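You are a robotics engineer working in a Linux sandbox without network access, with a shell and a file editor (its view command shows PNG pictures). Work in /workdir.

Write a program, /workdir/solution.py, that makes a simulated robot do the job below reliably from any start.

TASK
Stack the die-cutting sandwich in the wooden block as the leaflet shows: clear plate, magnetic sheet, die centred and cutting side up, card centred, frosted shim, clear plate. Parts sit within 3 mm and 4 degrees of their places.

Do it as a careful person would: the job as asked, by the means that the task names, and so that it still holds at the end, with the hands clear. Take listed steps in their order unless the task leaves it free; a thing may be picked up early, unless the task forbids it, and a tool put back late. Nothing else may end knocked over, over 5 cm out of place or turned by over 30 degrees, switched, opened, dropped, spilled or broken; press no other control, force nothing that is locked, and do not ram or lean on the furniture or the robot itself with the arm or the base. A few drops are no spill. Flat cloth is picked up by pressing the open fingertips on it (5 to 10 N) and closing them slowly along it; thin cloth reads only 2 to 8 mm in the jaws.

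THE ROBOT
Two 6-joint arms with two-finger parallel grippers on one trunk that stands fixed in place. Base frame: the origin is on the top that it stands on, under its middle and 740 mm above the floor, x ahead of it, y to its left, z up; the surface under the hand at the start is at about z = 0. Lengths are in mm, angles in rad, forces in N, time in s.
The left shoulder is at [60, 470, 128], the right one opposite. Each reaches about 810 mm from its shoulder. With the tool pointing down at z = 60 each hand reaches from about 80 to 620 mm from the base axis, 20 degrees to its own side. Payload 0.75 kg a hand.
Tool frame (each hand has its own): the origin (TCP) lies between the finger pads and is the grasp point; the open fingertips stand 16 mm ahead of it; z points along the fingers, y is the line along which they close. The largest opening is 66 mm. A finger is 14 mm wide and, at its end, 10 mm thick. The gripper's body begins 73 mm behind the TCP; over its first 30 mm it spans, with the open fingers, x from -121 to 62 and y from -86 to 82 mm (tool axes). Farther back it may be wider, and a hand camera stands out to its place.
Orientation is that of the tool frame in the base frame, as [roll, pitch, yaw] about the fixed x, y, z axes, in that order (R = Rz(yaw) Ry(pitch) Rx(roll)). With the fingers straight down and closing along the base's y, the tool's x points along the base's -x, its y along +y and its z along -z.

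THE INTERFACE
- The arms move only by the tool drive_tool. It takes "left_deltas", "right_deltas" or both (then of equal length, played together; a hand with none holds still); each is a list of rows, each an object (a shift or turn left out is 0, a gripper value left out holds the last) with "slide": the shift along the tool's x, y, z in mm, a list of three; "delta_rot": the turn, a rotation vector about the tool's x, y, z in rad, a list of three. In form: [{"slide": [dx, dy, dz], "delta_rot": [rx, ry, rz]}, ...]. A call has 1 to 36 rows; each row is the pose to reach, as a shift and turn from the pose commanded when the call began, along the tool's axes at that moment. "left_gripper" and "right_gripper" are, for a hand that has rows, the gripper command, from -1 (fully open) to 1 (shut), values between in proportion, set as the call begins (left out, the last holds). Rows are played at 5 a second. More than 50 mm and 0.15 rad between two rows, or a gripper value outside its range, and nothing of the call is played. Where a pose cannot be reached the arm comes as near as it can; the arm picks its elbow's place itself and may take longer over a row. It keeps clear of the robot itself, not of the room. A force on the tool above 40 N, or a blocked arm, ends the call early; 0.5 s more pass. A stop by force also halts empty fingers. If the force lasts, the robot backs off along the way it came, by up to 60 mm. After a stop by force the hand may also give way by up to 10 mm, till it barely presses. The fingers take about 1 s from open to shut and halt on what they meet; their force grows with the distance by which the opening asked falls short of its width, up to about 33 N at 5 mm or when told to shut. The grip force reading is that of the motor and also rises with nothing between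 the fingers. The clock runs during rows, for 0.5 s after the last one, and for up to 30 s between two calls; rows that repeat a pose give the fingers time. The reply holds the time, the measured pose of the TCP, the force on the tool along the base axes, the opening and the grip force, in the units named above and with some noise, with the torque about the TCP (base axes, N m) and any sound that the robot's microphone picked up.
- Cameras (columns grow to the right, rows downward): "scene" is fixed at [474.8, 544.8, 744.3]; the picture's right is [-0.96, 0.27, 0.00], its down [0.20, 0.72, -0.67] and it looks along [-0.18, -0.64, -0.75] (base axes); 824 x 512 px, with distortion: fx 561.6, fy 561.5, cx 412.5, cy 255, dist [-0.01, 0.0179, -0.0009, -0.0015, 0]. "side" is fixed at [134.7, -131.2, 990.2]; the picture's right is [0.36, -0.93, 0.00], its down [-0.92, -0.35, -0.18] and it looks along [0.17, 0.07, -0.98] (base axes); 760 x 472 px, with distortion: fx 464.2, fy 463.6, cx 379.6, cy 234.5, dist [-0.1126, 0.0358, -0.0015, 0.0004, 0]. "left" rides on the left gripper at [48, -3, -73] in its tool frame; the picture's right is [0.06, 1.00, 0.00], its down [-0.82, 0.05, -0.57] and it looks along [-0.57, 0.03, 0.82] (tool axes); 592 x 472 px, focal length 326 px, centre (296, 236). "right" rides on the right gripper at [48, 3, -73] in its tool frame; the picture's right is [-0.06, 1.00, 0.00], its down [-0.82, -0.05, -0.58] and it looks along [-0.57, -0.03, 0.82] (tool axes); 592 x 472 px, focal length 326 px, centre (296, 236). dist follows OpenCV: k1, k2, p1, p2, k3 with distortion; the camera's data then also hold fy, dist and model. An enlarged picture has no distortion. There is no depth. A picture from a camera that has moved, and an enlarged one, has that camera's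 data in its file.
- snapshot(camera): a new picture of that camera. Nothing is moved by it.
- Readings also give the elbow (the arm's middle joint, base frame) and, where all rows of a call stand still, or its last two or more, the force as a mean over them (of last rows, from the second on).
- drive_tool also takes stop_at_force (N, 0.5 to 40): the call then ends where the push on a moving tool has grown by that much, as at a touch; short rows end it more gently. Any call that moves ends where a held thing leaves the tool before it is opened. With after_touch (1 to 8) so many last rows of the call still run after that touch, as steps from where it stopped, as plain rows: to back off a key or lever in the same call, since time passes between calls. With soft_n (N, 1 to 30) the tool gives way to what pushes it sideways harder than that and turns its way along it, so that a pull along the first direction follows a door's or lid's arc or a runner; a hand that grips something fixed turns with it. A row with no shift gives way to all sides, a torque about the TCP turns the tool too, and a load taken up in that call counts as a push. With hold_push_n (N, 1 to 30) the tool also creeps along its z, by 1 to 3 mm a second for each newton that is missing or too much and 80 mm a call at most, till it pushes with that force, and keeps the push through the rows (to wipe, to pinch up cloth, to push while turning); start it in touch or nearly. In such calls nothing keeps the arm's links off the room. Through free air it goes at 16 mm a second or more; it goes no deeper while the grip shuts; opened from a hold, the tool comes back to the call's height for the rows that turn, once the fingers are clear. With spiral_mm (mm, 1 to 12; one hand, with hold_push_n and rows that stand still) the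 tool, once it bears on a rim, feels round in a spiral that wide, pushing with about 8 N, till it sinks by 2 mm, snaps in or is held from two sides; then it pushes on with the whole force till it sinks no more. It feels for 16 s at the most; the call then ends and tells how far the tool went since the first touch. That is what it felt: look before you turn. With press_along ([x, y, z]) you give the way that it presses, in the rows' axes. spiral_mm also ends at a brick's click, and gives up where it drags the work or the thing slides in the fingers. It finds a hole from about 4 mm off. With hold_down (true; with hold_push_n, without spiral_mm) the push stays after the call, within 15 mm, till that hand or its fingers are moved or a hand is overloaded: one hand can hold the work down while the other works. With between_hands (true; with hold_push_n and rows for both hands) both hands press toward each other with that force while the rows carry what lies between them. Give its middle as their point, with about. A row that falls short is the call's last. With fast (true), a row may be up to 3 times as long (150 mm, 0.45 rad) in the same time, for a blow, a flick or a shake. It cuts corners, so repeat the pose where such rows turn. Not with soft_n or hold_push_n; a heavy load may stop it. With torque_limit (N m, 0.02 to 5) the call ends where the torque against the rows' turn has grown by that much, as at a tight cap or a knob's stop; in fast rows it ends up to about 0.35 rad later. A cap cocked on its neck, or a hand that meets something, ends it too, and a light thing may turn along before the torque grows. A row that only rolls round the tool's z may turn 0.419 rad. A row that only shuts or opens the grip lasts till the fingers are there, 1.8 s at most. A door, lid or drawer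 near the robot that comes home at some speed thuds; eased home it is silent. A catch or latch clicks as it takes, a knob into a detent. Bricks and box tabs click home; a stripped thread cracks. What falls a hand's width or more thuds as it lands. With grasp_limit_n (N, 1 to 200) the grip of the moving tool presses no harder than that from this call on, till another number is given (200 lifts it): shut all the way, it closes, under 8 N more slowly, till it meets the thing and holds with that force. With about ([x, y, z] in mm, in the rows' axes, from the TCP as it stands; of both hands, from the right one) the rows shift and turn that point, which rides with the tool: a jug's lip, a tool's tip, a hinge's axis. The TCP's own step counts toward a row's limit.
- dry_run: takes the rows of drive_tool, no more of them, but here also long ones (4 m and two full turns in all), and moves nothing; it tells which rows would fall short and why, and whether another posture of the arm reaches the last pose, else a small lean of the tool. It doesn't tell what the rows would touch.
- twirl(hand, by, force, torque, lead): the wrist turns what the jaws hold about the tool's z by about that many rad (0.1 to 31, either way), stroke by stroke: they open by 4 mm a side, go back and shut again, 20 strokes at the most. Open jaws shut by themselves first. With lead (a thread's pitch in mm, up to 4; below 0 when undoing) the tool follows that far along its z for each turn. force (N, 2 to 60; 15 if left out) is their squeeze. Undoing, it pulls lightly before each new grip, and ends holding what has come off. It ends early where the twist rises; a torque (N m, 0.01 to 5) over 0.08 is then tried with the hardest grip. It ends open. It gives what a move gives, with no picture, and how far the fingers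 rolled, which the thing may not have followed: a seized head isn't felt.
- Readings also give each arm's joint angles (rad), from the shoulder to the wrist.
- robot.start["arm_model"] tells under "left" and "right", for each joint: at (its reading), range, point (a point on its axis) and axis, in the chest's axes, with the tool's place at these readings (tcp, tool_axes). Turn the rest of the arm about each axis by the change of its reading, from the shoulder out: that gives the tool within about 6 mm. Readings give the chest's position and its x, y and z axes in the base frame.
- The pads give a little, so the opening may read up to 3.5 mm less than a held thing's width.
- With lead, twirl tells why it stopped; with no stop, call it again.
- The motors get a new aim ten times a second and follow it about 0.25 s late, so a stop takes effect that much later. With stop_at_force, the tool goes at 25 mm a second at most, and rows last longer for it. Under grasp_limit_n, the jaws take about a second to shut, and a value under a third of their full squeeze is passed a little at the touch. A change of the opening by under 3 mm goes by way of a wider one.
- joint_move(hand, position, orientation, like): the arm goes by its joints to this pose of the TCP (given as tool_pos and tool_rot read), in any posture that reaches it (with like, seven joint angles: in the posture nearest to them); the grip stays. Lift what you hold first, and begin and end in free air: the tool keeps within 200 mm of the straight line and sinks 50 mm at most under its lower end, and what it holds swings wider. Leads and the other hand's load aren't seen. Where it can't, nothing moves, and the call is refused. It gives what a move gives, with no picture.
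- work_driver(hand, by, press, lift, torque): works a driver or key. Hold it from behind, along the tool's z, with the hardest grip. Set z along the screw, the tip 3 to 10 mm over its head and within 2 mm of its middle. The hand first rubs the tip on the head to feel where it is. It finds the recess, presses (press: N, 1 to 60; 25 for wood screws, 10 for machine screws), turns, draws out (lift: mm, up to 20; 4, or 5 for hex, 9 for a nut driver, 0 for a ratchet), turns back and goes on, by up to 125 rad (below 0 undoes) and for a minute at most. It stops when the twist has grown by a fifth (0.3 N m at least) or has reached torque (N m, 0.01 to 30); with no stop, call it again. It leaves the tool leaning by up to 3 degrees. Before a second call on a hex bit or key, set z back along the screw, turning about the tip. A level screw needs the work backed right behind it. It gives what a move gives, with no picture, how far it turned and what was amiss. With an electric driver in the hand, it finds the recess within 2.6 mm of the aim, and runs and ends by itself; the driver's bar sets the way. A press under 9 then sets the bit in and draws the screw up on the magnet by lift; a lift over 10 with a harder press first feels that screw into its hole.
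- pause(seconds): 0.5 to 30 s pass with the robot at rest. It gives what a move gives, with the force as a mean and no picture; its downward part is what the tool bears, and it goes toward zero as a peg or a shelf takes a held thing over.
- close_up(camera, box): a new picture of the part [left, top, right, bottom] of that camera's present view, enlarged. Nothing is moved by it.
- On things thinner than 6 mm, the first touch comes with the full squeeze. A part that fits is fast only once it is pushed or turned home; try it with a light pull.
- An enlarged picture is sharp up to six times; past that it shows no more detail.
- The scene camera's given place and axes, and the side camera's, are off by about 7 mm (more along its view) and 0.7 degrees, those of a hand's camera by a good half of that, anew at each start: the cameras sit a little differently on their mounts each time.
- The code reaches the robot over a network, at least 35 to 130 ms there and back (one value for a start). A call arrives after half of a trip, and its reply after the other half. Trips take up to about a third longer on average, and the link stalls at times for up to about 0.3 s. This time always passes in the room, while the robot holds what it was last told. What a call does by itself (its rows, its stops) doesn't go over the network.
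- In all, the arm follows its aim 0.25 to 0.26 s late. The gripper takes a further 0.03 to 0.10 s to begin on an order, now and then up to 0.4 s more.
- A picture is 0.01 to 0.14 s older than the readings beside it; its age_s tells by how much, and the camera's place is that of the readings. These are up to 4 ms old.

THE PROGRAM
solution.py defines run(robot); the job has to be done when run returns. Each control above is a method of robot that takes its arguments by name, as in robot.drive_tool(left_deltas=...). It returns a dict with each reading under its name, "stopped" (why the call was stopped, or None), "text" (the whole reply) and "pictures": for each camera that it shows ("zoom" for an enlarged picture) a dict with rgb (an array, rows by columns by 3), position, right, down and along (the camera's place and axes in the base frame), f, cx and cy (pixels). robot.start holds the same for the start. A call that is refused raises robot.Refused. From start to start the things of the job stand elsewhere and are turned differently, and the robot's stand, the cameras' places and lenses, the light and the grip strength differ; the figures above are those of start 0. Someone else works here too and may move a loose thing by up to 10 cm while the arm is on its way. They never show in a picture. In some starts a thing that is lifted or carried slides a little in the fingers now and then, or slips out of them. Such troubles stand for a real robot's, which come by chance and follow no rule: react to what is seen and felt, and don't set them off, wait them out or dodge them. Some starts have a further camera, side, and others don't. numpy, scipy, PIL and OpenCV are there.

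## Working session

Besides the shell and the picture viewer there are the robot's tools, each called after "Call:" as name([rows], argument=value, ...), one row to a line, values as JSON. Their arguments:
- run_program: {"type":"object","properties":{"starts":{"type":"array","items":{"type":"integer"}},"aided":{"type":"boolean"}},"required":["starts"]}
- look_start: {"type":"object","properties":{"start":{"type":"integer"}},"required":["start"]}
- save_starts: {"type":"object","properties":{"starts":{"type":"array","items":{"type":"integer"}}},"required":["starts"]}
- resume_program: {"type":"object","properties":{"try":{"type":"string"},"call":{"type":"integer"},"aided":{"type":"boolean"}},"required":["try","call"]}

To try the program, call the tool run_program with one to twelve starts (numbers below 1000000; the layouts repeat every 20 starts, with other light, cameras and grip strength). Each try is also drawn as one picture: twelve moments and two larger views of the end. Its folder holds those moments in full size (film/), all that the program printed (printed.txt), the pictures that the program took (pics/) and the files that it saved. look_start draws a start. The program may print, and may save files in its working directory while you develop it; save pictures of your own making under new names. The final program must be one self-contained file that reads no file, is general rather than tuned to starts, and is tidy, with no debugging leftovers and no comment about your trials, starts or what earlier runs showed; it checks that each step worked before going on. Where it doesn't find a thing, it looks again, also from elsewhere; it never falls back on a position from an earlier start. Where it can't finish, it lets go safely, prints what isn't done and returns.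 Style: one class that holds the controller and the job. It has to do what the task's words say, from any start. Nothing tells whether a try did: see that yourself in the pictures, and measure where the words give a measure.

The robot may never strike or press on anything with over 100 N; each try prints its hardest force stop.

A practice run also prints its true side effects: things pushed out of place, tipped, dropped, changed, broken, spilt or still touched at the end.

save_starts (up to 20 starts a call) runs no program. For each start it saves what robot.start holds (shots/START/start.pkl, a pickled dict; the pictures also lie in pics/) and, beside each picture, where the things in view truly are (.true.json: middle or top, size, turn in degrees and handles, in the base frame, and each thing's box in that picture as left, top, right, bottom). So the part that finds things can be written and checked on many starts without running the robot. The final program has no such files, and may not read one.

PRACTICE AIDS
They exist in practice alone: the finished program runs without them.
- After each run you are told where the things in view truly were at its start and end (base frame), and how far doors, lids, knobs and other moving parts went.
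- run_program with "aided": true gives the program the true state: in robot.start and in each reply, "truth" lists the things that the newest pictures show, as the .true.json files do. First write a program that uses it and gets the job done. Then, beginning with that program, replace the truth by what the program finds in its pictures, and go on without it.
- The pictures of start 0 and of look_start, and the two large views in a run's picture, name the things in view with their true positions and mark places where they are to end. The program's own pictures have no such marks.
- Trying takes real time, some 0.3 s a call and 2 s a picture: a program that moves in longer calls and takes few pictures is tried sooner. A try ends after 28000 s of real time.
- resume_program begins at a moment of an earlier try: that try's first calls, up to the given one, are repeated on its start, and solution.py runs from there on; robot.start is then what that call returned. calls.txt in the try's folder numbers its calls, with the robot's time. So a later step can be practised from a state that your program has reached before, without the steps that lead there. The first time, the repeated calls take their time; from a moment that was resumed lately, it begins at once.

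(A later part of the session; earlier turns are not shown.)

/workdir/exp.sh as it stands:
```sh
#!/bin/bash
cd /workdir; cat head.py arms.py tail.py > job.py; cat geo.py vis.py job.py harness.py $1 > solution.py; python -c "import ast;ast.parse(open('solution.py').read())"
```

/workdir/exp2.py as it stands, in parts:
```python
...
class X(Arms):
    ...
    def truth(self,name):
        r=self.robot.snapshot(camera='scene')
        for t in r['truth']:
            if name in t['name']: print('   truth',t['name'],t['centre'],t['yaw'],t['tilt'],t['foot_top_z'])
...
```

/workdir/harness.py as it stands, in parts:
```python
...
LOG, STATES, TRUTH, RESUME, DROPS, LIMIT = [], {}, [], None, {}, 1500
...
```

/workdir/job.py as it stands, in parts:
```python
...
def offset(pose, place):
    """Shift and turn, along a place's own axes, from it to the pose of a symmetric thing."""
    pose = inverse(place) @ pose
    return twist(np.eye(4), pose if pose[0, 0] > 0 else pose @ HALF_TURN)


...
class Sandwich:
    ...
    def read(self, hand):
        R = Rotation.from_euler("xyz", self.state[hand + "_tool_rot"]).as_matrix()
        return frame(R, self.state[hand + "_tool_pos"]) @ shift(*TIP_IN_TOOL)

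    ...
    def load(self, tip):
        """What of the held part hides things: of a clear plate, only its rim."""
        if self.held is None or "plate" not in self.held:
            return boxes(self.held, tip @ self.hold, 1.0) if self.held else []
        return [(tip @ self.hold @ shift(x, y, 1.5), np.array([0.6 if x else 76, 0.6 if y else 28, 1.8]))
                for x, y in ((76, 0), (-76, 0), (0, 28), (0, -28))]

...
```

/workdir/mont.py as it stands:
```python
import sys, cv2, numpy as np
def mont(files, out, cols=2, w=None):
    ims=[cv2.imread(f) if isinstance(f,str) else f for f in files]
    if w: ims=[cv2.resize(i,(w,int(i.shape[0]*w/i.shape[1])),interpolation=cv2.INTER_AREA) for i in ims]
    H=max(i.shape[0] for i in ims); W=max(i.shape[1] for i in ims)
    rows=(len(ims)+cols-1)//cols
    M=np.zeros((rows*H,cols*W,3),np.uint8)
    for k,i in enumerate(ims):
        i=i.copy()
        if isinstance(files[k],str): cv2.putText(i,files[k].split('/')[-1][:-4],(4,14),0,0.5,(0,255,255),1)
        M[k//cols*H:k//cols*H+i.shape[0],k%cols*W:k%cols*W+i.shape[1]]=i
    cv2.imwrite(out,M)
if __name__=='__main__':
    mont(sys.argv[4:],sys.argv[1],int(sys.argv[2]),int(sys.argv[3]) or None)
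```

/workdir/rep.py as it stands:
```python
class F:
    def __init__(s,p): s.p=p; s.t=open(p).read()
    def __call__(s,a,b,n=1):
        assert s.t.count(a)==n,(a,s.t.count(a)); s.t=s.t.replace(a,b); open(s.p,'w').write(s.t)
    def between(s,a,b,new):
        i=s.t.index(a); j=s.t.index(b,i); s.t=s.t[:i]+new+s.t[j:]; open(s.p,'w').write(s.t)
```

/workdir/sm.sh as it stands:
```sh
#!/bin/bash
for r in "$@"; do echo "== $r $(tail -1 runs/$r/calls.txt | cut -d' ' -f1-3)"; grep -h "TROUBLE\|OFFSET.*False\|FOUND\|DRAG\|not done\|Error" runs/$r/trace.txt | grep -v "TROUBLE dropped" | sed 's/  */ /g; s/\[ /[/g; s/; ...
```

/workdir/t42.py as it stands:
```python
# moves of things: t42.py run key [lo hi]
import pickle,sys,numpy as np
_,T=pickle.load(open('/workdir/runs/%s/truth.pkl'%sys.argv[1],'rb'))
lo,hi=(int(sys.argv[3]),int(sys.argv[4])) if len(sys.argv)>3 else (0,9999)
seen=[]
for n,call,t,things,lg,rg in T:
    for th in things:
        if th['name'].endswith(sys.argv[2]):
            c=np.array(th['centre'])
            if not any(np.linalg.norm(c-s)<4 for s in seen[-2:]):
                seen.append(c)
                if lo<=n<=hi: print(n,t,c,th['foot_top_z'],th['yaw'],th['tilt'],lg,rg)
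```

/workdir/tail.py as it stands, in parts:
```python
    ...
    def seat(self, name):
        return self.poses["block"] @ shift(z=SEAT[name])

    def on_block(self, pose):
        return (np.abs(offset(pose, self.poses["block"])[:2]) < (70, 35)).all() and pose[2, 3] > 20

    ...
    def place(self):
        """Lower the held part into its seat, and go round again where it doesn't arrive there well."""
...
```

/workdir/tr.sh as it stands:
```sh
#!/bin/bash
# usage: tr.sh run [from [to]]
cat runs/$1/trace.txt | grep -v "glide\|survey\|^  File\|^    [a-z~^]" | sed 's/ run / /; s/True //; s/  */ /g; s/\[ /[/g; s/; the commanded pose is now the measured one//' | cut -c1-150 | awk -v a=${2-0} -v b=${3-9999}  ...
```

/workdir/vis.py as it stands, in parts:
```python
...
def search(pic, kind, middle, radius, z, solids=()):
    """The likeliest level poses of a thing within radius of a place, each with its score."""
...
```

```bash
cd /workdir; N=10 ./sm.sh $(ls runs | grep ^049); python t42.py 049_start519 block 0 400 | head; cat > t49.py <<'E'
import pickle,glob,sys,numpy as np,re
for f in sorted(sum((glob.glob(f'runs/{g}*/truth.pkl') for g in sys.argv[1:]),[])):
    run=f.split('/')[1]; t0,T=pickle.load(open(f,'rb'))
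    tr=open(f'runs/{run}/trace.txt').read().split('\n')
    last=lambda k:([re.sub(r'\s+',' ',l.split(k)[1]) for l in tr if k in l] or [''])[-1]
    d=[l for l in tr if '>>' in l and ' die ' in l]; c=[l for l in tr if '>>' in l and ' panel ' in l]
    g=lambda L:re.search(r'\((.*?)\).*yaw (\S+)',L[-1]).group(1,2) if L else None
    print(run,'die',g(d),'seen',last('OFFSET die')[:14],'| card',g(c),'seen',last('OFFSET card')[:14],'veiled',last('veiled card')[:26])
E
python t49.py 045 047 049
```

```text
== 049_start404 263 464.3 s
85 FOUND lower plate #3-4 [-75, -210, 9] -90 0 TRUE ([-73, -211, 10], -90, 0)
364 FOUND card #36-37 [-96, 38, 32] -18 1 TRUE ([-96, 38, 32], -18, 1)
not done: []
== 049_start501 266 427.6 s
307 FOUND card #33-34 [-77, 21, 33] -19 0 TRUE ([-78, 20, 33], -19, 0)
not done: []
== 049_start504 244 406.8 s
not done: []
== 049_start507 263 381.4 s
not done: []
== 049_start508 254 383.6 s
not done: []
== 049_start509 284 444.2 s
238 OFFSET die [2.69 -1.9 0. 0. 0. -0.2 ] False
not done: []
== 049_start513 293 414.1 s
not done: []
== 049_start519 302 441.1 s
203 OFFSET die [0.66 -2.74 0. 0. 0. 0.71] False
243 OFFSET die [2.92 -0.4 0. 0. 0. 0.44] False
not done: []
1 None [225.  38.  31.] [9.0, 52.0] 76.0 0 None None
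142 233.1 [227.  42.  31.] [9.0, 52.0] 76.0 0 39.5 65.6
045_start200 die ('0.0 0.0', '0') seen  [ 0.53 0.09 - | card ('1.0 0.2', '0') seen  [ 0.85 -0.46  veiled  [ 1.21 0.06 -0.14] 0.64
045_start204 die ('1.0 0.3', '1') seen  [-0.74 -0.63  | card ('-0.6 -1.3', '1') seen  [-1.08 -0.06  veiled  [-0.54 0.25 -0.16] 1.0
045_start212 die ('-0.0 0.0', '1') seen  [ 0.31 0.82 - | card ('1.0 0.0', '1') seen  [ 0.65 0.17 - veiled  [ 1.03 0.13 -0.15] 0.0
045_start221 die ('-0.9 -0.5', '1') seen  [ 0.9 1.39 -0 | card ('0.9 0.5', '1') seen  [ 0.08 -0.24  veiled  [ 0.77 -1.08 1.05] 0.5
045_start227 die ('-2.0 -0.3', '1') seen  [-1.9 0.26 -0 | card ('1.3 -1.8', '1') seen  [-1.69 1.44 - veiled  [ 2.29 -0.22 0.9 ] 0.36
045_start228 die ('0.8 0.5', '1') seen  [ 0.03 -0.02  | card ('0.0 0.0', '-1') seen  [ 0.25 0.21 - veiled  [ 0.49 -0.1 -0.9 ] 0.59
045_start233 die ('0.7 -0.7', '1') seen  [-0.49 -0.23  | card ('0.7 0.7', '1') seen  [-0.98 -0.16  veiled  [-0.94 -0.15 0.81] 0.59
045_start239 die ('-1.9 -0.5', '1') seen  [ 1.78 0.3 -0 | card ('1.0 0.2', '0') seen  [-0.96 0.34 - veiled  [-0.83 0.78 -0.04] 0.09
047_start402 die ('0.1 -1.0', '1') seen  [0.16 0.46 0. | card ('-0.1 1.0', '1') seen  [-0.05 0.8 0. veiled  [ 0.89 -0.62 0.76] 0.73
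047_start403 die ('-0.1 -1.0', '0') seen  [ 0.35 0.51 0 | card ('2.0 -0.1', '0') seen  [-1.58 -0.22  veiled  [-1.27 -0.02 0.54] 0.59
047_start404 die None seen  | card None seen  veiled 
047_start405 die ('0.9 -1.1', '0') seen  [ 0.84 -0.8 0 | card ('0.9 -1.1', '0') seen  [-0.19 1.09 0 veiled  [ 0.21 0.85 -0.5 ] 0.59
047_start406 die ('-0.4 2.0', '-1') seen  [ 0.9 -1.21 0 | card ('1.2 -0.8', '-1') seen  [-0.88 0.42 0 veiled  [-0.08 0.96 1.24] 0.55
047_start410 die ('-0.0 -1.0', '0') seen  [-0.41 -0.36  | card ('-2.0 -1.0', '0') seen  [-2.06 -0.41  veiled  [-1.72 0.25 0.67] 1.0
047_start411 die ('-1.0 -0.0', '0') seen  [ 0.07 -0.74  | card ('-1.0 -0.0', '0') seen  [-0.8 -0.25 0 veiled  [-0.42 0.2 0.91] 0.73
047_start414 die ('-1.0 -1.0', '1') seen  [-0.02 -0.35  | card ('1.0 -0.0', '-1') seen  [-1.41 -0.14  veiled  [2.07 0.41 0.23] 0.82
047_start416 die ('0.0 0.0', '1') seen  [0.42 0.29 0. | card ('0.0 0.0', '1') seen  [-0.09 0.59 0 veiled  [0.34 0.65 0.31] 0.05
047_start417 die ('-1.0 0.2', '0') seen  [-0.78 0.36 0 | card ('2.1 0.7', '0') seen  [-1.31 -0.44  veiled  [ 1.97 0.71 -0.41] 0.73
049_start404 die ('0.0 0.0', '0') seen  [-0.54 -0.52  | card ('-1.6 1.6', '-1') seen  [-1.51 1.65 0 veiled  [-0.97 2.39 -0.12] 0.09
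049_start501 die ('-0.4 0.9', '-1') seen  [ 0.14 -0.15  | card ('-0.8 1.8', '1') seen  [-1.5 1.29 0. veiled  [-0.92 -0. 0.99] 0.55
049_start504 die ('-1.9 -0.7', '1') seen  [1.03 0.3 0.  | card ('-1.9 -0.7', '0') seen  [-1.66 0.16 0 veiled  [-1.27 0.49 0.04] 0.96
049_start507 die ('0.2 -1.0', '1') seen  [ 0.71 -0.24  | card ('-0.8 -1.1', '1') seen  [0.54 0.29 0. veiled  [ 0.25 -0.05 1.16] 0.55
049_start508 die ('0.0 0.0', '0') seen  [ 0.26 0.05 0 | card ('-1.7 -1.1', '0') seen  [ 1.23 0.79 0 veiled  [ 1.55 0.19 -0.57] 0.64
049_start509 die ('0.0 -0.0', '-1') seen  [-0.65 0.14 0 | card ('1.1 -0.8', '0') seen  [-0.42 0.39 0 veiled  [-0.1 0.38 -0.4 ] 1.0
049_start513 die ('0.7 2.1', '1') seen  [0.83 1.87 0. | card ('0.7 -0.7', '0') seen  [-0.28 0.51 0 veiled  [0.04 0.15 0.01] 0.18
049_start519 die ('0.7 1.2', '1') seen  [-0.64 -1.53  | card ('0.2 -1.0', '0') seen  [-0.76 0.4 0. veiled  [-0.39 0.11 -0.46] 0.0
```

```bash
cd /workdir && ./tr.sh 049_start519 185 285 | cut -c1-140; grep glide runs/049_start519/trace.txt | awk '$1>210 && $1<236' | sed 's/  */ /g' | cut -c1-120
```

```text
186 align 2 [-0.06 1.32 -2.09] [0.07 0.13 0.07] [3.34 -10.88 -0.02 2.47 -2.6 3.16]
186 look #21 c106 place sight_in [-1.54 -1.97 1.03] [-1.61 0.73 -1.24] tip [-125.17 -9.26 47.86] gap 39.8
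186 held [0.03 -0.01 -0.11 0. 0. -0.06] 1.13 39.8
186 guide magnet [-0.17 -0.21 0. 0. 0. 0.01] 0.85
190 look #22 c111 place sight_in [-1.1 -2.07 1.22] [-1.54 0.71 -1.27] tip [-124.87 -8.35 36.06] gap 39.8
190 held [0.03 0.11 -0.15 -0. 0. 0.04] 1.11 39.8
190 guide magnet [0.05 0.05 0. 0. 0. -0. ] 0.91
 >> 114 drive_tool sheet (-1.0 -0.2) z [38.0, 39.0] yaw 0 tilt 0
 >> 114 drive_tool die (-0.5 1.9) z [46.0, 49.0] yaw 0 tilt 0
 >> 114 drive_tool plate (-1.0 -0.2) z [35.0, 38.0] yaw 1 tilt 0
194 settle [-126.25 -7.81 30.36]
194 gate die [0.98 -0.04 0.56] [0.08 -0.21 0.07]
 >> 116 drive_tool die (-0.5 1.9) z [46.0, 49.0] yaw 0 tilt 1
196 jaws [-126.04 -7.48 30.47]
 >> 117 drive_tool sheet (0.2 -1.0) z [38.0, 39.0] yaw 0 tilt 0
 >> 117 drive_tool die (-0.5 1.9) z [39.0, 41.0] yaw 1 tilt 0
 >> 117 drive_tool plate (0.2 -1.0) z [35.0, 38.0] yaw 0 tilt 0
198 jaws [-123.48 -5.71 31.07]
200 rise [-123.08 -6.56 49.58] 49.5
203 look #23 c120 locate view [0.16 -1.73 0.96] [-1.23 0.59 -1.32] tip [-111.76 50.86 95.35] gap 65.9
203 recognise die [-127.22 -7.89 30. ] [0. 0. 76.76] 1.02
203 OFFSET die [0.66 -2.74 0. 0. 0. 0.71] False
203 plan die 7.53 left [0. 0. 0.] [0. 0.] -105.0 12 0.0
208 look #24 c122 pick hover [-1.22 -1.9 1.05] [-1.57 0.75 -1.31] tip [-130.33 -1.66 60.75] gap 54.0
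211 align 0 [-0.89 -0.98 1.14] [-0.06 0.04 0.05] [5.58 -11.19 -3.1 4.26 0.39 5.5 ]
211 look #25 c124 advance pick [-1.37 -2.04 0.97] [-1.55 0.72 -1.24] tip [-126.48 -7.06 40.78] gap 54.0
211 hover die [-126.92 -7.54 30. ] 1.09
 >> 128 drive_tool sheet (0.2 -1.0) z [38.0, 39.0] yaw 0 tilt 0
 >> 128 drive_tool plate (0.2 -1.0) z [35.0, 38.0] yaw 0 tilt 0
 >> 129 drive_tool die (-0.7 2.9) z [39.0, 41.0] yaw 1 tilt 0
 >> 129 drive_tool plate (0.0 0.0) z [35.0, 38.0] yaw 0 tilt 0
216 settle [-127.74 -6.55 30.1 ]
 >> 130 drive_tool block (226.0, 39.0, 31.0, 76.0, 0)
 >> 130 drive_tool sheet (1.0 0.2) z [38.0, 39.0] yaw 0 tilt 0
 >> 130 drive_tool plate (0.7 1.2) z [35.0, 38.0] yaw 0 tilt 0
219 jaws [-128.91 -7.06 30.51]
219 shut die 39.5 [-0.51 -1.91 0.51] 0.0
221 rise [-128.21 -8.06 44.72] 39.5
223 align 0 [1.31 -0.43 0.89] [0.06 -0.13 -0.05] [3.49 -8.65 -8.95 1.02 3.98 3.27]
225 align 1 [-0.02 0.79 -0.01] [-0.17 -0.08 -0.11] [2.96 -13.37 -1.11 0.77 -2.46 1.01]
225 look #26 c134 place sight_in [-1.42 -1.86 1.14] [-1.58 0.73 -1.27] tip [-126.16 -7.56 47.69] gap 39.5
225 held [-0.13 -0.24 -0.07 -0. 0. -0.18] 1.12 39.5
225 guide magnet [0.85 2.47 0. 0. 0. -0. ] 0.96
 >> 138 drive_tool die (1.7 1.5) z [45.0, 48.0] yaw 1 tilt 1
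230 look #27 c139 place sight_in [-1.3 -2.04 1.14] [-1.57 0.65 -1.22] tip [-125.33 -4.19 36.4 ] gap 39.5
230 held [-0.01 -0.02 0.28 0. 0. 0.17] 1.07 39.5
230 guide magnet [0.04 0.04 0. 0. 0. 0. ] 0.77
 >> 140 drive_tool die (1.0 0.2) z [42.0, 45.0] yaw 1 tilt 1
 >> 141 drive_tool die (1.0 0.2) z [41.0, 44.0] yaw 1 tilt 1
 >> 142 drive_tool block (227.0, 42.0, 31.0, 76.0, 0)
 >> 142 drive_tool sheet (0.2 -1.0) z [38.0, 39.0] yaw 0 tilt 0
 >> 142 drive_tool die (-3.2 0.2) z [39.0, 41.0] yaw 1 tilt 0
 >> 142 drive_tool plate (1.0 0.2) z [35.0, 38.0] yaw 0 tilt 0
 >> 143 drive_tool sheet (1.2 -0.7) z [38.0, 39.0] yaw 0 tilt 0
234 settle [-125.57 -5.55 30.49]
234 gate die [0.55 0.91 0.61] [-0.15 -0.01 -0.55]
235 jaws [-125.47 -5.35 30.39]
 >> 145 drive_tool die (-2.2 0.5) z [39.0, 41.0] yaw 1 tilt 0
237 jaws [-125.33 -4.86 30.39]
 >> 146 drive_tool sheet (0.2 -1.0) z [38.0, 39.0] yaw 0 tilt 0
 >> 146 drive_tool plate (1.0 0.2) z [35.0, 38.0] yaw 0 tilt 0
239 rise [-126.05 -3.69 48.8 ] 49.6
243 look #28 c148 locate view [0.02 -1.78 0.93] [-1.29 0.58 -1.34] tip [-110.36 54.22 95.64] gap 66.0
243 recognise die [-123.76 -6.46 30. ] [0. 0. 76.34] 1.05
243 OFFSET die [2.92 -0.4 0. 0. 0. 0.44] False
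243 plan die 7.53 left [0. 0. 0.] [0. 0.] -105.0 12 0.0
243 plan die 7.92 left [0. 0. 0.] [0. 0.] -105.0 12 0.0
245 look #29 c150 locate view [0.27 -1.95 0.89] [-1.3 0.58 -1.34] tip [-109.86 55.47 96.08] gap 66.0
245 recognise magnet [-121.98 -3.17 29. ] [0. 0. 75.84] 1.0
245 OFFSET magnet [-0.71 0.51 0. 0. 0. -0.06] True
245 plan die 7.53 left [0. 0. 0.] [0. 0.] -105.0 12 0.0
251 look #30 c152 pick hover [-1.38 -1.86 1.08] [-1.49 0.73 -1.27] tip [-125.42 -0.06 61.56] gap 54.1
253 align 0 [1.21 -0.12 1.3 ] [-0.14 -0.18 0. ] [2.51 -14.16 -2.46 -0.14 -1.57 2.48]
253 look #31 c154 advance pick [-1.34 -2.07 1.1 ] [-1.6 0.69 -1.3 ] tip [-124.91 -6.55 40.72] gap 54.1
253 hover die [-123.48 -6.09 30. ] 1.11
 >> 157 drive_tool sheet (0.2 -1.0) z [38.0, 39.0] yaw 0 tilt 0
 >> 157 drive_tool plate (1.0 0.2) z [35.0, 38.0] yaw 0 tilt 0
 >> 158 drive_tool die (-3.2 0.2) z [39.0, 41.0] yaw 1 tilt 0
 >> 158 drive_tool plate (0.0 0.0) z [35.0, 38.0] yaw 0 tilt 0
257 settle [-123.76 -5.56 30.53]
 >> 159 drive_tool sheet (1.2 -0.7) z [38.0, 39.0] yaw 0 tilt 0
 >> 159 drive_tool die (-3.2 0.2) z [40.0, 42.0] yaw 1 tilt 0
 >> 159 drive_tool plate (1.0 0.2) z [35.0, 38.0] yaw 0 tilt 0
260 jaws [-124.75 -5.87 30.83]
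260 shut die 39.7 [-0.31 -1.19 0.83] 0.0
262 rise [-124.69 -6.25 46.14] 39.7
264 align 0 [0.95 -0.48 -0.8 ] [0. 0.01 0.01] [1.6 -8.67 -6.98 1.29 -0.82 1.41]
264 look #32 c162 place sight_in [-1.24 -1.94 0.94] [-1.61 0.7 -1.29] tip [-124.57 -2.52 48.48] gap 39.7
264 held [0.02 0.23 0.64 -0. -0. 0.3 ] 1.12 39.7
264 guide magnet [-0.21 0.59 0. 0. 0. 0. ] 0.87
 >> 165 drive_tool die (1.0 0.2) z [46.0, 49.0] yaw 1 tilt 0
 >> 166 drive_tool die (1.0 0.2) z [44.0, 47.0] yaw 1 tilt 0
 >> 167 snapshot die (1.0 0.2) z [44.0, 47.0] yaw 1 tilt 0
268 look #33 c167 place sight_in [-1.3 -2.2 0.93] [-1.58 0.67 -1.28] tip [-123.64 -2.28 35.37] gap 39.7
268 held [-0. 0.1 -0.03 -0. 0. -0.07] 1.08 39.7
268 guide magnet [0.04 0.04 0. 0. 0. -0. ] 0.87
 >> 168 drive_tool die (1.0 0.2) z [43.0, 45.0] yaw 1 tilt 0
 >> 170 drive_tool block (227.0, 43.0, 31.0, 76.0, 0)
 >> 170 drive_tool die (0.0 0.0) z [40.0, 43.0] yaw 1 tilt 1
 >> 171 drive_tool die (-0.2 1.0) z [40.0, 43.0] yaw 1 tilt 1
274 settle [-125.03 -1.77 30.88]
274 gate die [0.82 -0.64 0.14] [-0.1 -0.25 -0.2 ]
 >> 173 drive_tool die (0.7 1.2) z [39.0, 42.0] yaw 1 tilt 1
275 jaws [-124.91 -1.24 30.89]
 >> 174 drive_tool die (0.7 1.2) z [39.0, 41.0] yaw 1 tilt 0
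277 jaws [-125.03 -1.67 30.78]
279 rise [-124.73 -2.69 49.2 ] 49.3
283 look #34 c177 locate view [-0.12 -2.07 1.01] [-1.29 0.56 -1.29] tip [-108.58 55.25 95.19] gap 66.1
283 recognise die [-123.53 -2.12 30. ] [0. 0. 76.18] 0.99
283 OFFSET die [-0.64 -1.53 0. 0. 0. 0.34] True
283 plan card 3.2 left [-7.6 0. 1.27] [15. 0.] 180.0 12 6.5
285 look #35 c179 locate view [0.08 -2.1 0.76] [-1.34 0.59 -1.27] tip [-109.36 56.27 95.36] gap 66.1
285 recognise magnet [-121.86 -2.38 29. ] [0. 0. 75.87] 1.0
285 OFFSET magnet [-0.8 0.13 0. 0. 0. 0.04] True
285 plan card 3.2 left [-7.6 0. 1.27] [15. 0.] 180.0 12 6.5
211 glide [ -0.45 -0.47 -10.18] [-0.08 0.07 0.14] [ 5.58 -11.19 -3.1 4.26 0.39 5.5 ]
213 glide [-0.15 -0.07 -6.18] [-0.08 0.07 0.14] [ 4.48 -10.33 -0.95 4.19 -2.64 4.64]
214 glide [-0.15 -0.57 -2.88] [-0.08 0.07 0.14] [ 0.47 -9.22 -3.59 4.21 -1.11 4.96]
214 glide [ 0.35 -0.87 -0.88] [-0.08 0.07 0.14] [-0.7 -7.59 -8.34 4.21 2. 4.09]
216 glide [ 0.56 -1.02 0.41] [-0.24 0.02 0.14] [-0.32 -8.86 -7.8 4.39 -0.12 3.65]
225 glide [ 1.12 2.88 -16.32] [-0.13 -0.09 -0.11] [ 2.96 -13.37 -1.11 0.77 -2.46 1.01]
227 glide [ 0.43 0.95 -12.42] [-0.29 -0.14 -0.22] [ -7.3 -13.77 3.29 0.88 -9.28 1.91]
228 glide [ 0.04 0.35 -8.62] [-0.29 -0.14 -0.34] [ -6.8 -14.3 3.85 0.87 -9.32 1.2 ]
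229 glide [ 0.44 -0.25 -7.02] [-0.29 -0.14 -0.34] [ -2.9 -12.56 1.68 0.91 -8.89 0.82]
230 glide [ 0.37 -0.66 -5.03] [-0.35 -0.24 -0.33] [ -1.48 -12.55 -0.88 -0.42 -7.83 2.37]
230 glide [ 0.3 -0.45 -5.31] [-0.36 -0.15 -0.55] [ -1.48 -12.55 -0.88 -0.42 -7.83 2.37]
231 glide [ 0.18 0.14 -2.51] [-0.39 -0.07 -0.55] [ -3.41 -13.5 0.2 1.03 -7.87 0.97]
232 glide [-0.03 0.76 -1.9 ] [-0.31 -0.05 -0.55] [ -2.57 -13.83 3.35 0.92 -9.28 0.99]
233 glide [ 0.36 0.8 -0.39] [-0.15 -0.01 -0.55] [ -3.24 -13.23 1.68 0.65 -5.41 0.31]
```

```bash
cd /workdir && python - <<'E'
from rep import F
r=F('tail.py')
r('''        """Whether the part lies in its place. One that has been set right before is judged more mildly."""
        off = offset(self.poses[name], self.seat(name))
        limit = min(1.9 + 0.3 * self.placings[name], 2.7) if name == "die" else 2.7
''','''        """Whether the part lies in its place. Die and card can still slide, so until they are covered they are held to
        a closer limit, which widens each time that they have been set."""
        off = offset(self.poses[name], self.seat(name))
        loose = name in ("die", "card") and not self.on_block(self.poses["shim"])
        limit = min(1.9 + 0.3 * self.placings[name], 2.7) if loose else 2.7
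''')
E
cat > drop2.py <<'E'


LIMIT = 1800
_plain = run
def run(robot):
    import random
    r = random.Random(int(robot.start['left_tool_pos'][0] * 10) + int(robot.start['right_tool_pos'][1] * 10))
    for name in (r.choice(['magnet', 'magnet', 'lower plate']), 'upper plate'):
        DROPS[name] = [round(r.uniform(0.0, 1.0), 2)]
    _plain(robot)
E
./exp.sh drop2.py
```

```text
(no output)
```

Call:
run_program(starts=[520,521,523,525,526,528,533,534], aided=true)

```text
start 520: the simulator could not run this start; take another

start 521: the program ran to its end; ended at 813 s after 397 calls; force stops 0; side effects: none; picture: runs/050_start521/film.png
truly, at the start (base frame, mm): lay-up block middle [166.0, 103.0, 31.0], turned -26.0 degrees; narrow cutting plate middle [186.0, 295.0, 19.0], turned -95.0 degrees; narrow magnetic sheet middle [278.0, -135.0, 18.0], turned -95.0 degrees; snowflake die middle [322.0, 132.0, 18.0], turned -95.0 degrees; card panel middle [312.0, 27.0, 18.0], turned -95.0 degrees; narrow frosted shim middle [315.0, 283.0, 18.0], turned -95.0 degrees; narrow cutting plate middle [148.0, -124.0, 19.0], turned -95.0 degrees; green project board middle [242.0, 79.0, 9.0], turned -95.0 degrees; sandwich leaflet middle [539.0, 180.0, 133.0], turned -91.0 degrees
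truly, at the end (base frame, mm): lay-up block middle [167.0, 104.0, 31.0], turned -26.0 degrees; narrow cutting plate middle [167.0, 103.0, 45.0], turned -26.0 degrees; narrow magnetic sheet middle [167.0, 104.0, 39.0], turned -26.0 degrees; snowflake die middle [166.0, 103.0, 40.0], turned 156.0 degrees; card panel middle [167.0, 104.0, 42.0], turned -26.0 degrees; narrow frosted shim middle [167.0, 103.0, 43.0], turned -26.0 degrees; narrow cutting plate middle [168.0, 104.0, 37.0], turned -26.0 degrees
held thing left the tool; the commanded pose is now the measured one
TROUBLE injected drop upper plate 0.7283385754367295
TROUBLE dropped
not done: []

start 523: the program ran to its end; ended at 593 s after 376 calls; force stops 0; side effects: none; picture: runs/050_start523/film.png
truly, at the start (base frame, mm): lay-up block middle [175.0, 16.0, 31.0], turned 93.0 degrees; narrow cutting plate middle [174.0, 249.0, 19.0], turned -88.0 degrees; narrow magnetic sheet middle [320.0, -165.0, 18.0], turned -88.0 degrees; snowflake die middle [330.0, 105.0, 18.0], turned -88.0 degrees; card panel middle [334.0, 1.0, 18.0], turned -88.0 degrees; narrow frosted shim middle [304.0, 255.0, 18.0], turned -88.0 degrees; narrow cutting plate middle [191.0, -170.0, 19.0], turned -88.0 degrees; green project board middle [257.0, 43.0, 9.0], turned -88.0 degrees; sandwich leaflet middle [537.0, 70.0, 133.0], turned -90.0 degrees
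truly, at the end (base frame, mm): lay-up block middle [175.0, 16.0, 31.0], turned 93.0 degrees; narrow cutting plate middle [176.0, 16.0, 45.0], turned -87.0 degrees; narrow magnetic sheet middle [175.0, 16.0, 39.0], turned -87.0 degrees; snowflake die middle [174.0, 15.0, 40.0], turned -87.0 degrees; card panel middle [175.0, 17.0, 42.0], turned -87.0 degrees; narrow frosted shim middle [175.0, 17.0, 43.0], turned -87.0 degrees; narrow cutting plate middle [175.0, 15.0, 37.0], turned -87.0 degrees
held thing left the tool; the commanded pose is now the measured one
TROUBLE injected drop upper plate 0.4889311872644755
TROUBLE dropped
not done: []

start 525: the program ran to its end; ended at 691 s after 382 calls; force stops 0; side effects: none; picture: runs/050_start525/film.png
truly, at the start (base frame, mm): lay-up block middle [202.0, 20.0, 31.0], turned -174.0 degrees; narrow cutting plate middle [197.0, 284.0, 19.0], turned -91.0 degrees; narrow magnetic sheet middle [322.0, -137.0, 18.0], turned -91.0 degrees; snowflake die middle [345.0, 132.0, 18.0], turned -91.0 degrees; card panel middle [344.0, 27.0, 18.0], turned -91.0 degrees; narrow frosted shim middle [327.0, 283.0, 18.0], turned -91.0 degrees; narrow cutting plate middle [192.0, -136.0, 19.0], turned -91.0 degrees; green project board middle [269.0, 73.0, 9.0], turned -91.0 degrees; sandwich leaflet middle [537.0, 70.0, 133.0], turned -90.0 degrees
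truly, at the end (base frame, mm): lay-up block middle [202.0, 19.0, 31.0], turned -175.0 degrees; narrow cutting plate middle [201.0, 19.0, 45.0], turned 6.0 degrees; narrow magnetic sheet middle [203.0, 19.0, 39.0], turned -174.0 degrees; snowflake die middle [203.0, 19.0, 40.0], turned -174.0 degrees; card panel middle [202.0, 19.0, 42.0], turned 5.0 degrees; narrow frosted shim middle [202.0, 18.0, 43.0], turned 5.0 degrees; narrow cutting plate middle [203.0, 18.0, 37.0], turned -175.0 degrees
TROUBLE injected drop magnet 0.991876928990945
TROUBLE dropped
TROUBLE injected drop upper plate 0.8431310219670207
TROUBLE dropped
not done: []

start 526: the simulator could not run this start; take another

start 528: the program ran to its end; ended at 823 s after 459 calls; force stops 0; side effects: none; picture: runs/050_start528/film.png
truly, at the start (base frame, mm): lay-up block middle [200.0, 84.0, 31.0], turned 58.0 degrees; narrow cutting plate middle [195.0, 280.0, 19.0], turned -90.0 degrees; narrow magnetic sheet middle [325.0, -140.0, 18.0], turned -90.0 degrees; snowflake die middle [345.0, 130.0, 18.0], turned -90.0 degrees; card panel middle [345.0, 25.0, 18.0], turned -90.0 degrees; narrow frosted shim middle [325.0, 280.0, 18.0], turned -90.0 degrees; narrow cutting plate middle [195.0, -140.0, 19.0], turned -90.0 degrees; green project board middle [270.0, 70.0, 9.0], turned -90.0 degrees; sandwich leaflet middle [542.0, 142.0, 133.0], turned -88.0 degrees
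truly, at the end (base frame, mm): lay-up block middle [201.0, 81.0, 31.0], turned 56.0 degrees; narrow cutting plate middle [201.0, 81.0, 45.0], turned -124.0 degrees; narrow magnetic sheet middle [201.0, 81.0, 39.0], turned -123.0 degrees; snowflake die middle [200.0, 82.0, 40.0], turned -123.0 degrees; card panel middle [202.0, 81.0, 42.0], turned -124.0 degrees; narrow frosted shim middle [201.0, 80.0, 43.0], turned -123.0 degrees; narrow cutting plate middle [201.0, 80.0, 37.0], turned -124.0 degrees

TROUBLE the left arm was stopped: stopped in row 3 (left hand): the held thing left the tool; the commanded pose is now the measured one
not done: []

start 533: the program ran to its end; ended at 679 s after 416 calls; force stops 0; side effects: none; picture: runs/050_start533/film.png
truly, at the start (base frame, mm): lay-up block middle [263.0, 64.0, 31.0], turned 134.0 degrees; narrow cutting plate middle [282.0, 255.0, 19.0], turned -96.0 degrees; narrow magnetic sheet middle [368.0, -176.0, 18.0], turned -96.0 degrees; snowflake die middle [415.0, 90.0, 18.0], turned -96.0 degrees; card panel middle [405.0, -14.0, 18.0], turned -96.0 degrees; narrow frosted shim middle [411.0, 242.0, 18.0], turned -96.0 degrees; narrow cutting plate middle [238.0, -163.0, 19.0], turned -96.0 degrees; green project board middle [335.0, 38.0, 9.0], turned -96.0 degrees; sandwich leaflet middle [634.0, 21.0, 133.0], turned -89.0 degrees
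truly, at the end (base frame, mm): lay-up block middle [263.0, 63.0, 31.0], turned 135.0 degrees; narrow cutting plate middle [262.0, 64.0, 45.0], turned -45.0 degrees; narrow magnetic sheet middle [263.0, 63.0, 39.0], turned -45.0 degrees; snowflake die middle [264.0, 63.0, 40.0], turned 135.0 degrees; card panel middle [263.0, 64.0, 42.0], turned -46.0 degrees; narrow frosted shim middle [263.0, 63.0, 43.0], turned -45.0 degrees; narrow cutting plate middle [262.0, 63.0, 37.0], turned -45.0 degrees

TROUBLE the left arm was stopped: stopped in row 7 (left hand): the held thing left the tool; the commanded pose is now the measured one
not done: []

start 534: the program ran to its end; ended at 592 s after 370 calls; force stops 0; side effects: none; picture: runs/050_start534/film.png
truly, at the start (base frame, mm): lay-up block middle [274.0, 5.0, 31.0], turned -90.0 degrees; narrow cutting plate middle [245.0, 215.0, 19.0], turned -90.0 degrees; narrow magnetic sheet middle [372.0, -206.0, 18.0], turned -90.0 degrees; snowflake die middle [394.0, 64.0, 18.0], turned -90.0 degrees; card panel middle [394.0, -41.0, 18.0], turned -90.0 degrees; narrow frosted shim middle [375.0, 214.0, 18.0], turned -90.0 degrees; narrow cutting plate middle [242.0, -205.0, 19.0], turned -90.0 degrees; green project board middle [319.0, 4.0, 9.0], turned -90.0 degrees; sandwich leaflet middle [595.0, -21.0, 133.0], turned -90.0 degrees
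truly, at the end (base frame, mm): lay-up block middle [274.0, 4.0, 31.0], turned -90.0 degrees; narrow cutting plate middle [273.0, 4.0, 45.0], turned -90.0 degrees; narrow magnetic sheet middle [274.0, 3.0, 39.0], turned -90.0 degrees; snowflake die middle [274.0, 4.0, 40.0], turned -90.0 degrees; card panel middle [273.0, 3.0, 42.0], turned -90.0 degrees; narrow frosted shim middle [274.0, 4.0, 43.0], turned -91.0 degrees; narrow cutting plate middle [274.0, 3.0, 37.0], turned -90.0 degrees
TROUBLE injected drop lower plate 0.2736453254129654
TROUBLE dropped
TROUBLE injected drop upper plate 0.3425040872311754
TROUBLE dropped
not done: []
```

```bash
cd /workdir; ls runs | grep ^050; ls runs/050_start520 2>/dev/null | head; N=16 ./sm.sh $(ls runs | grep ^050)
```

```text
050_start520
050_start521
050_start523
050_start525
050_start526
050_start528
050_start533
050_start534
pics
printed.txt
solution.py
== 050_start520 
== 050_start521 397 812.5 s
drop lower plate 0.6647343970704096
108 FOUND lower plate #6-7 [-92, -74, 1] -28 0 TRUE ([-93, -73, 2], -28, 0)
364 OFFSET die [-0.68 -2.47 -0. 0. -0. 0.11] False
STOP 8 (left hand): the held thing left the tool
398 FOUND die #35-36 [-77, 18, 31] -19 0 TRUE ([-78, 18, 31], -19, 0)
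drop upper plate 0.7283385754367295
609 FOUND upper plate #57-61 [-67, 87, 10] -20 17 TRUE ([-67, 88, 10], -20, 17)
632 DRAG upper plate left [17.47 24.39 0. ] [-59.89 106.71 4.83]
688 FOUND upper plate #64-65 [-50, 111, 1] -21 0 TRUE ([-50, 111, 2], -21, 0)
not done: []
== 050_start523 376 592.8 s
drop magnet 0.4611404854253379
143 FOUND magnet #13-14 [-9, -132, 0] -90 0 TRUE ([-8, -133, 1], -90, 0)
STOP 2 (right hand): the held thing left the tool
STOP 9 (right hand): the held thing left the tool
310 OFFSET die [-1.78 -2.55 0. 0. 0. -1.14] False
drop upper plate 0.4889311872644755
492 FOUND upper plate #61-62 [-77, 107, 30] -89 19 TRUE ([-77, 106, 31], -89, 19)
not done: []
== 050_start525 382 691.2 s
drop magnet 0.991876928990945
178 OFFSET magnet [4.72 -6.38 14. 0. 0. 0.48] False
178 FOUND magnet #19-20 [-61, -61, 43] 7 0 TRUE ([-61, -61, 44], 7, 0)
398 FOUND card #45-46 [-67, -55, 33] 7 1 TRUE ([-66, -55, 33], 7, 0)
drop upper plate 0.8431310219670207
500 FOUND upper plate #57-58 [-66, 5, 26] -1 20 TRUE ([-65, 5, 27], 0, 21)
522 DRAG upper plate left [5.54 35.57 0. ] [-123.93 26.45 7.93]
576 FOUND upper plate #61-62 [-56, 47, 1] 6 0 TRUE ([-121, -278, 2], 5, 0)
not done: []
== 050_start526 
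== 050_start528 459 822.8 s
drop magnet 0.5644773900739593
169 FOUND magnet #16-17 [-19, -90, 0] 73 0 TRUE ([-19, -90, 1], 73, 0)
STOP 3 (right hand): the held thing left the tool
338 OFFSET die [-3.3 -0.52 0. 0. 0. 0.68] False
drop upper plate 0.6349275818252891
585 FOUND upper plate #67-71 [-92, 100, 13] 57 9 TRUE ([-93, 100, 14], 57, 9)
TROUBLE the fingers missed the upper plate
660 FOUND upper plate #75-76 [-96, 102, 6] 56 3 TRUE ([-96, 102, 6], 56, 3)
STOP 3 (left hand): the held thing left the tool
not done: []
== 050_start533 416 679.2 s
drop magnet 0.5038371682796072
160 FOUND magnet #13-14 [-11, -99, 29] -63 22 TRUE ([-12, -99, 29], -63, 22)
347 OFFSET die [-3.02 0.38 0. 0. 0. -0.23] False
drop upper plate 0.39419130669877267
571 FOUND upper plate #65-66 [-81, 144, 12] -66 5 TRUE ([-82, 144, 12], -66, 5)
STOP 7 (left hand): the held thing left the tool
not done: []
== 050_start534 370 591.9 s
drop lower plate 0.2736453254129654
94 FOUND lower plate #6-7 [-69, -163, 23] 90 16 TRUE ([-71, -163, 23], -90, 16)
298 OFFSET die [-0.8 3.88 0. 0. 0. 0.01] False
drop upper plate 0.3425040872311754
494 FOUND upper plate #60-61 [-67, 145, 25] -90 18 TRUE ([-66, 145, 26], -90, 19)
not done: []tail: cannot open 'runs/050_start520/calls.txt' for reading: No such file or directory
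grep: runs/050_start520/trace.txt: No such file or directory
tail: cannot open 'runs/050_start526/calls.txt' for reading: No such file or directory
grep: runs/050_start526/trace.txt: No such file or directory
```

```bash
cd /workdir && cat runs/050_start520/printed.txt | tail -5; ls runs/050_start520/pics | wc -l; ls runs/050_start526/pics | wc -l; ls -la runs/050_start520/pics | tail -3;  ls runs/050_start521/pics | wc -l; df -h /workdir | tail -1; free -m; du -sh runs; dmesg 2>/dev/null | tail -3
```

```text
166
124
-rw-r--r-- 1 agent agent 348973 Jan  1  1970 344_right.png
-rw-r--r-- 1 agent agent    195 Jan  1  1970 349_right.json
-rw-r--r-- 1 agent agent 335292 Jan  1  1970 349_right.png
186
/dev/vda        252G  9.9G   72G  13% /
               total        used        free      shared  buff/cache   available
Mem:            3987         371        3406          13         469        3616
Swap:              0           0           0
8.0G	runs
```

```bash
cd /workdir && for r in 528 533 523; do grep -B8 -A3 "TROUBLE the .* stopped" runs/050_start$r/trace.txt | grep -v "glide\|align\|>>\|!!" | sed 's/  */ /g' | cut -c1-110; echo ==; done
```

```text
219 settle [ 54.73 -210.57 10.62]
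TROUBLE the right arm was stopped: stopped in row 3 (right hand): the held thing left the tool; the commanded 
223 look #22 c121 locate view True [ 0.94 -1.54 -0.62] [2.3 1.53 0.42] tip [ 55.37 -248.07 71.64] gap 66.1
223 recognise magnet [ 55.43 -210.8 8. ] [ 0. 0. 89.4] 0.94
223 plan magnet 2.73 right [-7.6 0. 1.27] [15. 0.] 180.0 12 7.0
--
758 settle [-76.66 209.87 1.24]
760 jaws [-76.54 210.29 1.14]
760 shut upper plate 54.9 [-0.45 0.05 -6.86] 8.0
763 rise [-76.89 210.79 52.64] 49.9
TROUBLE the left arm was stopped: stopped in row 3 (left hand): the held thing left the tool; the commanded po
766 look #84 c422 locate view True [ 7.88 10.77 -1.45] [ 3.28 2.85 -2.28] tip [-76.13 244.62 74.91] gap 65.7
766 recognise upper plate [-78.12 209.9 8. ] [ 0. 0. -89.83] 1.0
766 plan upper plate 0.05 left [-0. 0. 0.] [0. 0.] 180.0 12 6.0
==
605 settle [-77.2 137.06 4.76]
608 jaws [-78.26 135.44 4.96]
608 shut upper plate 55.1 [ 0.31 0.1 -4.92] 8.2
610 rise [-77.4 137. 57.28] 55.1
TROUBLE the left arm was stopped: stopped in row 7 (left hand): the held thing left the tool; the commanded po
616 look #70 c369 locate view True [ 2.83 10.1 -0.27] [ 0.27 2.31 -0.22] tip [-80.25 244.12 74.31] gap 65.9
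616 recognise upper plate [-77.66 199.27 8. ] [ 0. 0. -84.36] 0.95
616 plan upper plate 0.02 left [-0. 0. 0.] [0. 0.] 180.0 12 6.0
==
189 settle [ 54.43 -218.08 11.51]
TROUBLE the right arm was stopped: stopped in row 2 (right hand): the held thing left the tool; the commanded 
193 look #19 c101 locate view True [-0.4 1.21 -0.37] [-1.96 2.12 1.74] tip [ 55.16 -249.53 71.33] gap 66.0
193 recognise magnet [ 54.49 -210.53 8. ] [ 0. 0. -89.85] 0.92
193 plan magnet 0.13 right [-0. 0. 0.] [0. 0.] 180.0 12 7.0
--
204 settle [ 53.91 -209. 0.81]
206 jaws [ 54.19 -209.31 0.81]
206 shut magnet 55.6 [ 1.43 0.06 -7.19] 8.0
TROUBLE the right arm was stopped: stopped in row 9 (right hand): the held thing left the tool; the commanded 
212 look #22 c116 locate view True [-0.43 1.33 -0.28] [-1.96 2.2 1.74] tip [ 53.88 -248.05 70.25] gap 65.8
212 recognise magnet [ 54.04 -210.44 8. ] [ 0. 0. 89.86] 0.92
212 plan magnet 0.13 right [-0. 0. 0.] [0. 0.] 180.0 12 7.0
==
```

```bash
cd /workdir && for r in 520 526; do ls runs/050_start$r/pics/*.png | tail -8 | xargs -n1 basename | tr '\n' ' '; echo; done; python - <<'E'
import glob,cv2,sys
sys.path.insert(0,'/workdir')
from mont import mont
ims=[]
for r in (520,526):
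    for f in sorted(glob.glob(f'runs/050_start{r}/pics/*.png'))[-3:]:
        im=cv2.imread(f); im=cv2.resize(im,(592,472)); cv2.putText(im,'%d %s'%(r,f.split('/')[-1]),(5,20),0,.7,(0,0,255),2); ims.append(im)
mont(ims,'tmp/j1.png',3,None)
E
```

```text
308_left.png 319_left.png 324_left.png 329_left.png 338_left.png 342_right.png 344_right.png 349_right.png 
277_right.png 280_right.png 295_right.png 298_right.png 300_right.png 303_right.png 306_right.png 325_right.png 
```

View /workdir/tmp/j1.png

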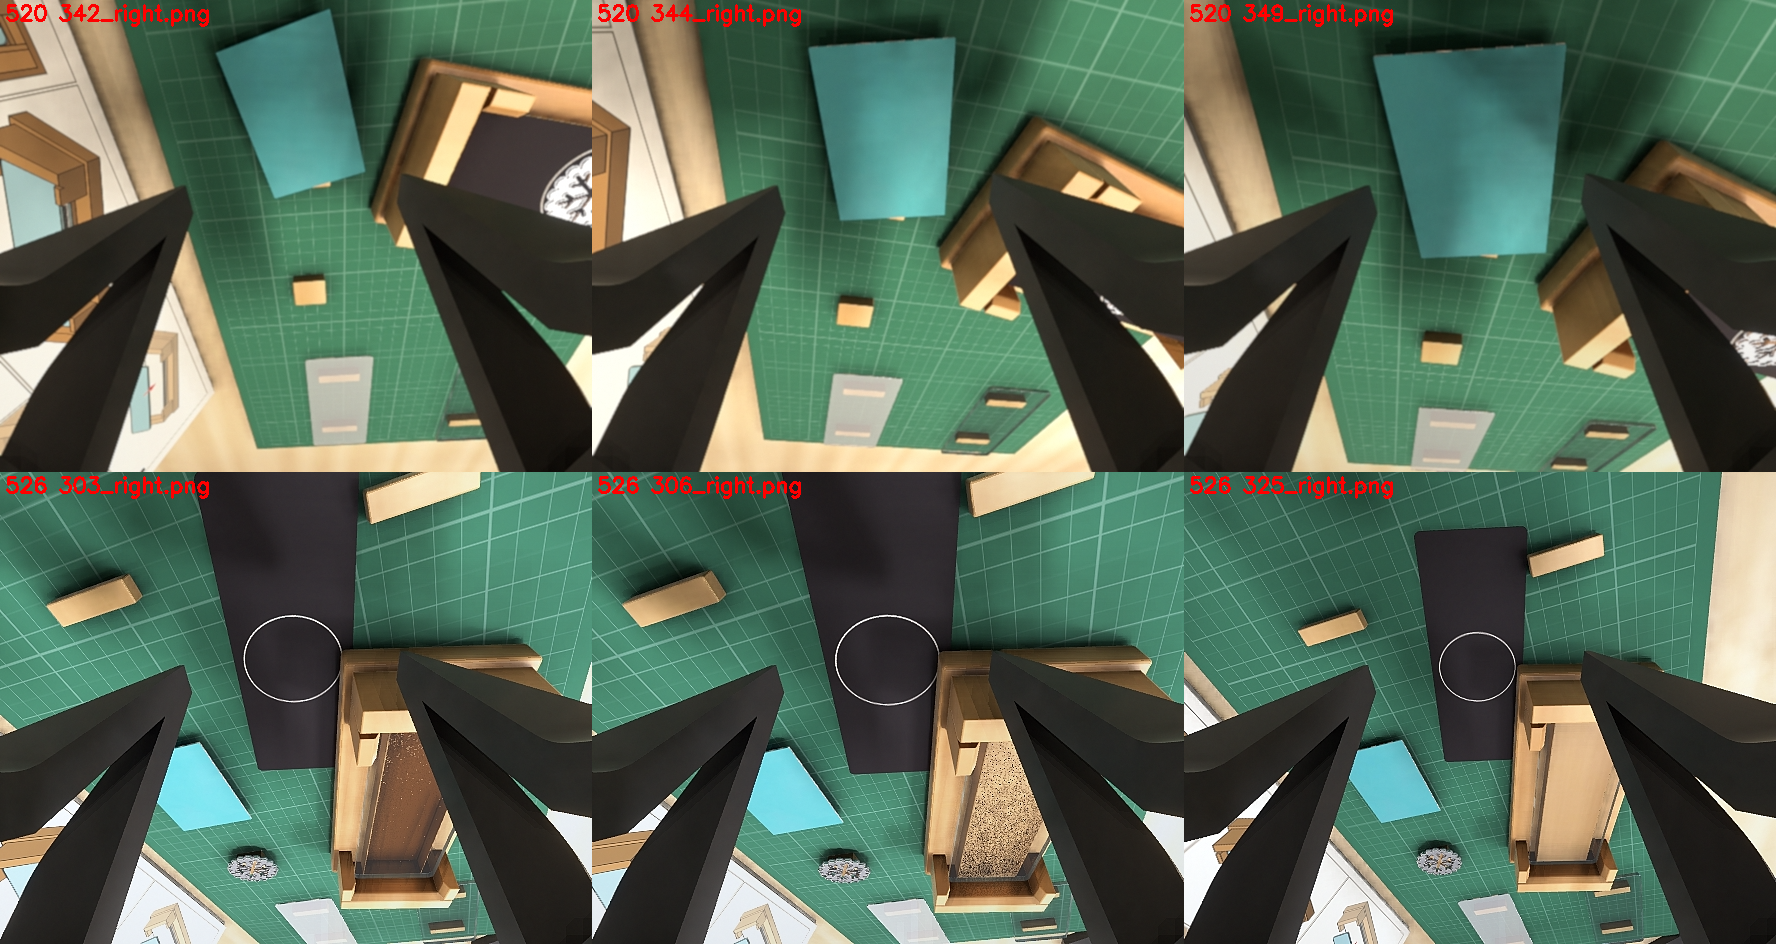

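Call:
run_program(starts=[520,526], aided=true)

```text
start 520: the program ran to its end; ended at 1802 s after 386 calls; force stops 0; side effects: narrow magnet is still touched; picture: runs/051_start520/film.png
truly, at the start (base frame, mm): lay-up block middle [299.0, -49.0, 31.0], turned -13.0 degrees; narrow cutting plate middle [288.0, 178.0, 19.0], turned -89.0 degrees; narrow magnetic sheet middle [424.0, -240.0, 18.0], turned -89.0 degrees; snowflake die middle [440.0, 31.0, 18.0], turned -89.0 degrees; card panel middle [442.0, -74.0, 18.0], turned -89.0 degrees; narrow frosted shim middle [418.0, 180.0, 18.0], turned -89.0 degrees; narrow cutting plate middle [294.0, -241.0, 19.0], turned -89.0 degrees; green project board middle [366.0, -30.0, 9.0], turned -89.0 degrees; sandwich leaflet middle [638.0, -42.0, 133.0], turned -89.0 degrees
truly, at the end (base frame, mm): lay-up block middle [300.0, -50.0, 31.0], turned -13.0 degrees; narrow cutting plate middle [346.0, -62.0, 49.0], turned -13.0 degrees; narrow magnetic sheet middle [299.0, -52.0, 60.0], turned 167.0 degrees; snowflake die middle [441.0, 30.0, 18.0], turned -89.0 degrees; card panel middle [457.0, -91.0, 18.0], turned -103.0 degrees; narrow frosted shim middle [418.0, 180.0, 18.0], turned -89.0 degrees; narrow cutting plate middle [300.0, -51.0, 37.0], turned 167.0 degrees; green project board middle [367.0, -31.0, 9.0], turned -89.0 degrees; sandwich leaflet middle [638.0, -42.0, 133.0], turned -89.0 degrees
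   ~~~~~~~~~~~~~~~~~~~~~^^^^^^^^^^^^^^^^^^^^^^^^^^^^^^^^^^^^^^^
  File "solution.py", line 1486, in call
    raise KeyboardInterrupt
KeyboardInterrupt

start 526: the program ran to its end; ended at 1091 s after 474 calls; force stops 0; side effects: none; picture: runs/051_start526/film.png
truly, at the start (base frame, mm): lay-up block middle [221.0, 56.0, 31.0], turned 78.0 degrees; narrow cutting plate middle [195.0, 280.0, 19.0], turned -90.0 degrees; narrow magnetic sheet middle [325.0, -140.0, 18.0], turned -90.0 degrees; snowflake die middle [345.0, 130.0, 18.0], turned -90.0 degrees; card panel middle [345.0, 25.0, 18.0], turned -90.0 degrees; narrow frosted shim middle [325.0, 280.0, 18.0], turned -90.0 degrees; narrow cutting plate middle [195.0, -140.0, 19.0], turned -90.0 degrees; green project board middle [270.0, 70.0, 9.0], turned -90.0 degrees; sandwich leaflet middle [537.0, 70.0, 133.0], turned -90.0 degrees
truly, at the end (base frame, mm): lay-up block middle [220.0, 55.0, 31.0], turned 78.0 degrees; narrow cutting plate middle [220.0, 56.0, 45.0], turned -103.0 degrees; narrow magnetic sheet middle [219.0, 55.0, 39.0], turned -103.0 degrees; snowflake die middle [220.0, 55.0, 40.0], turned -102.0 degrees; card panel middle [221.0, 56.0, 42.0], turned -103.0 degrees; narrow frosted shim middle [220.0, 56.0, 43.0], turned -102.0 degrees; narrow cutting plate middle [220.0, 55.0, 37.0], turned -103.0 degrees

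TROUBLE the left arm was stopped: stopped in row 3 (left hand): the held thing left the tool; the commanded pose is now the measured one
not done: []
```

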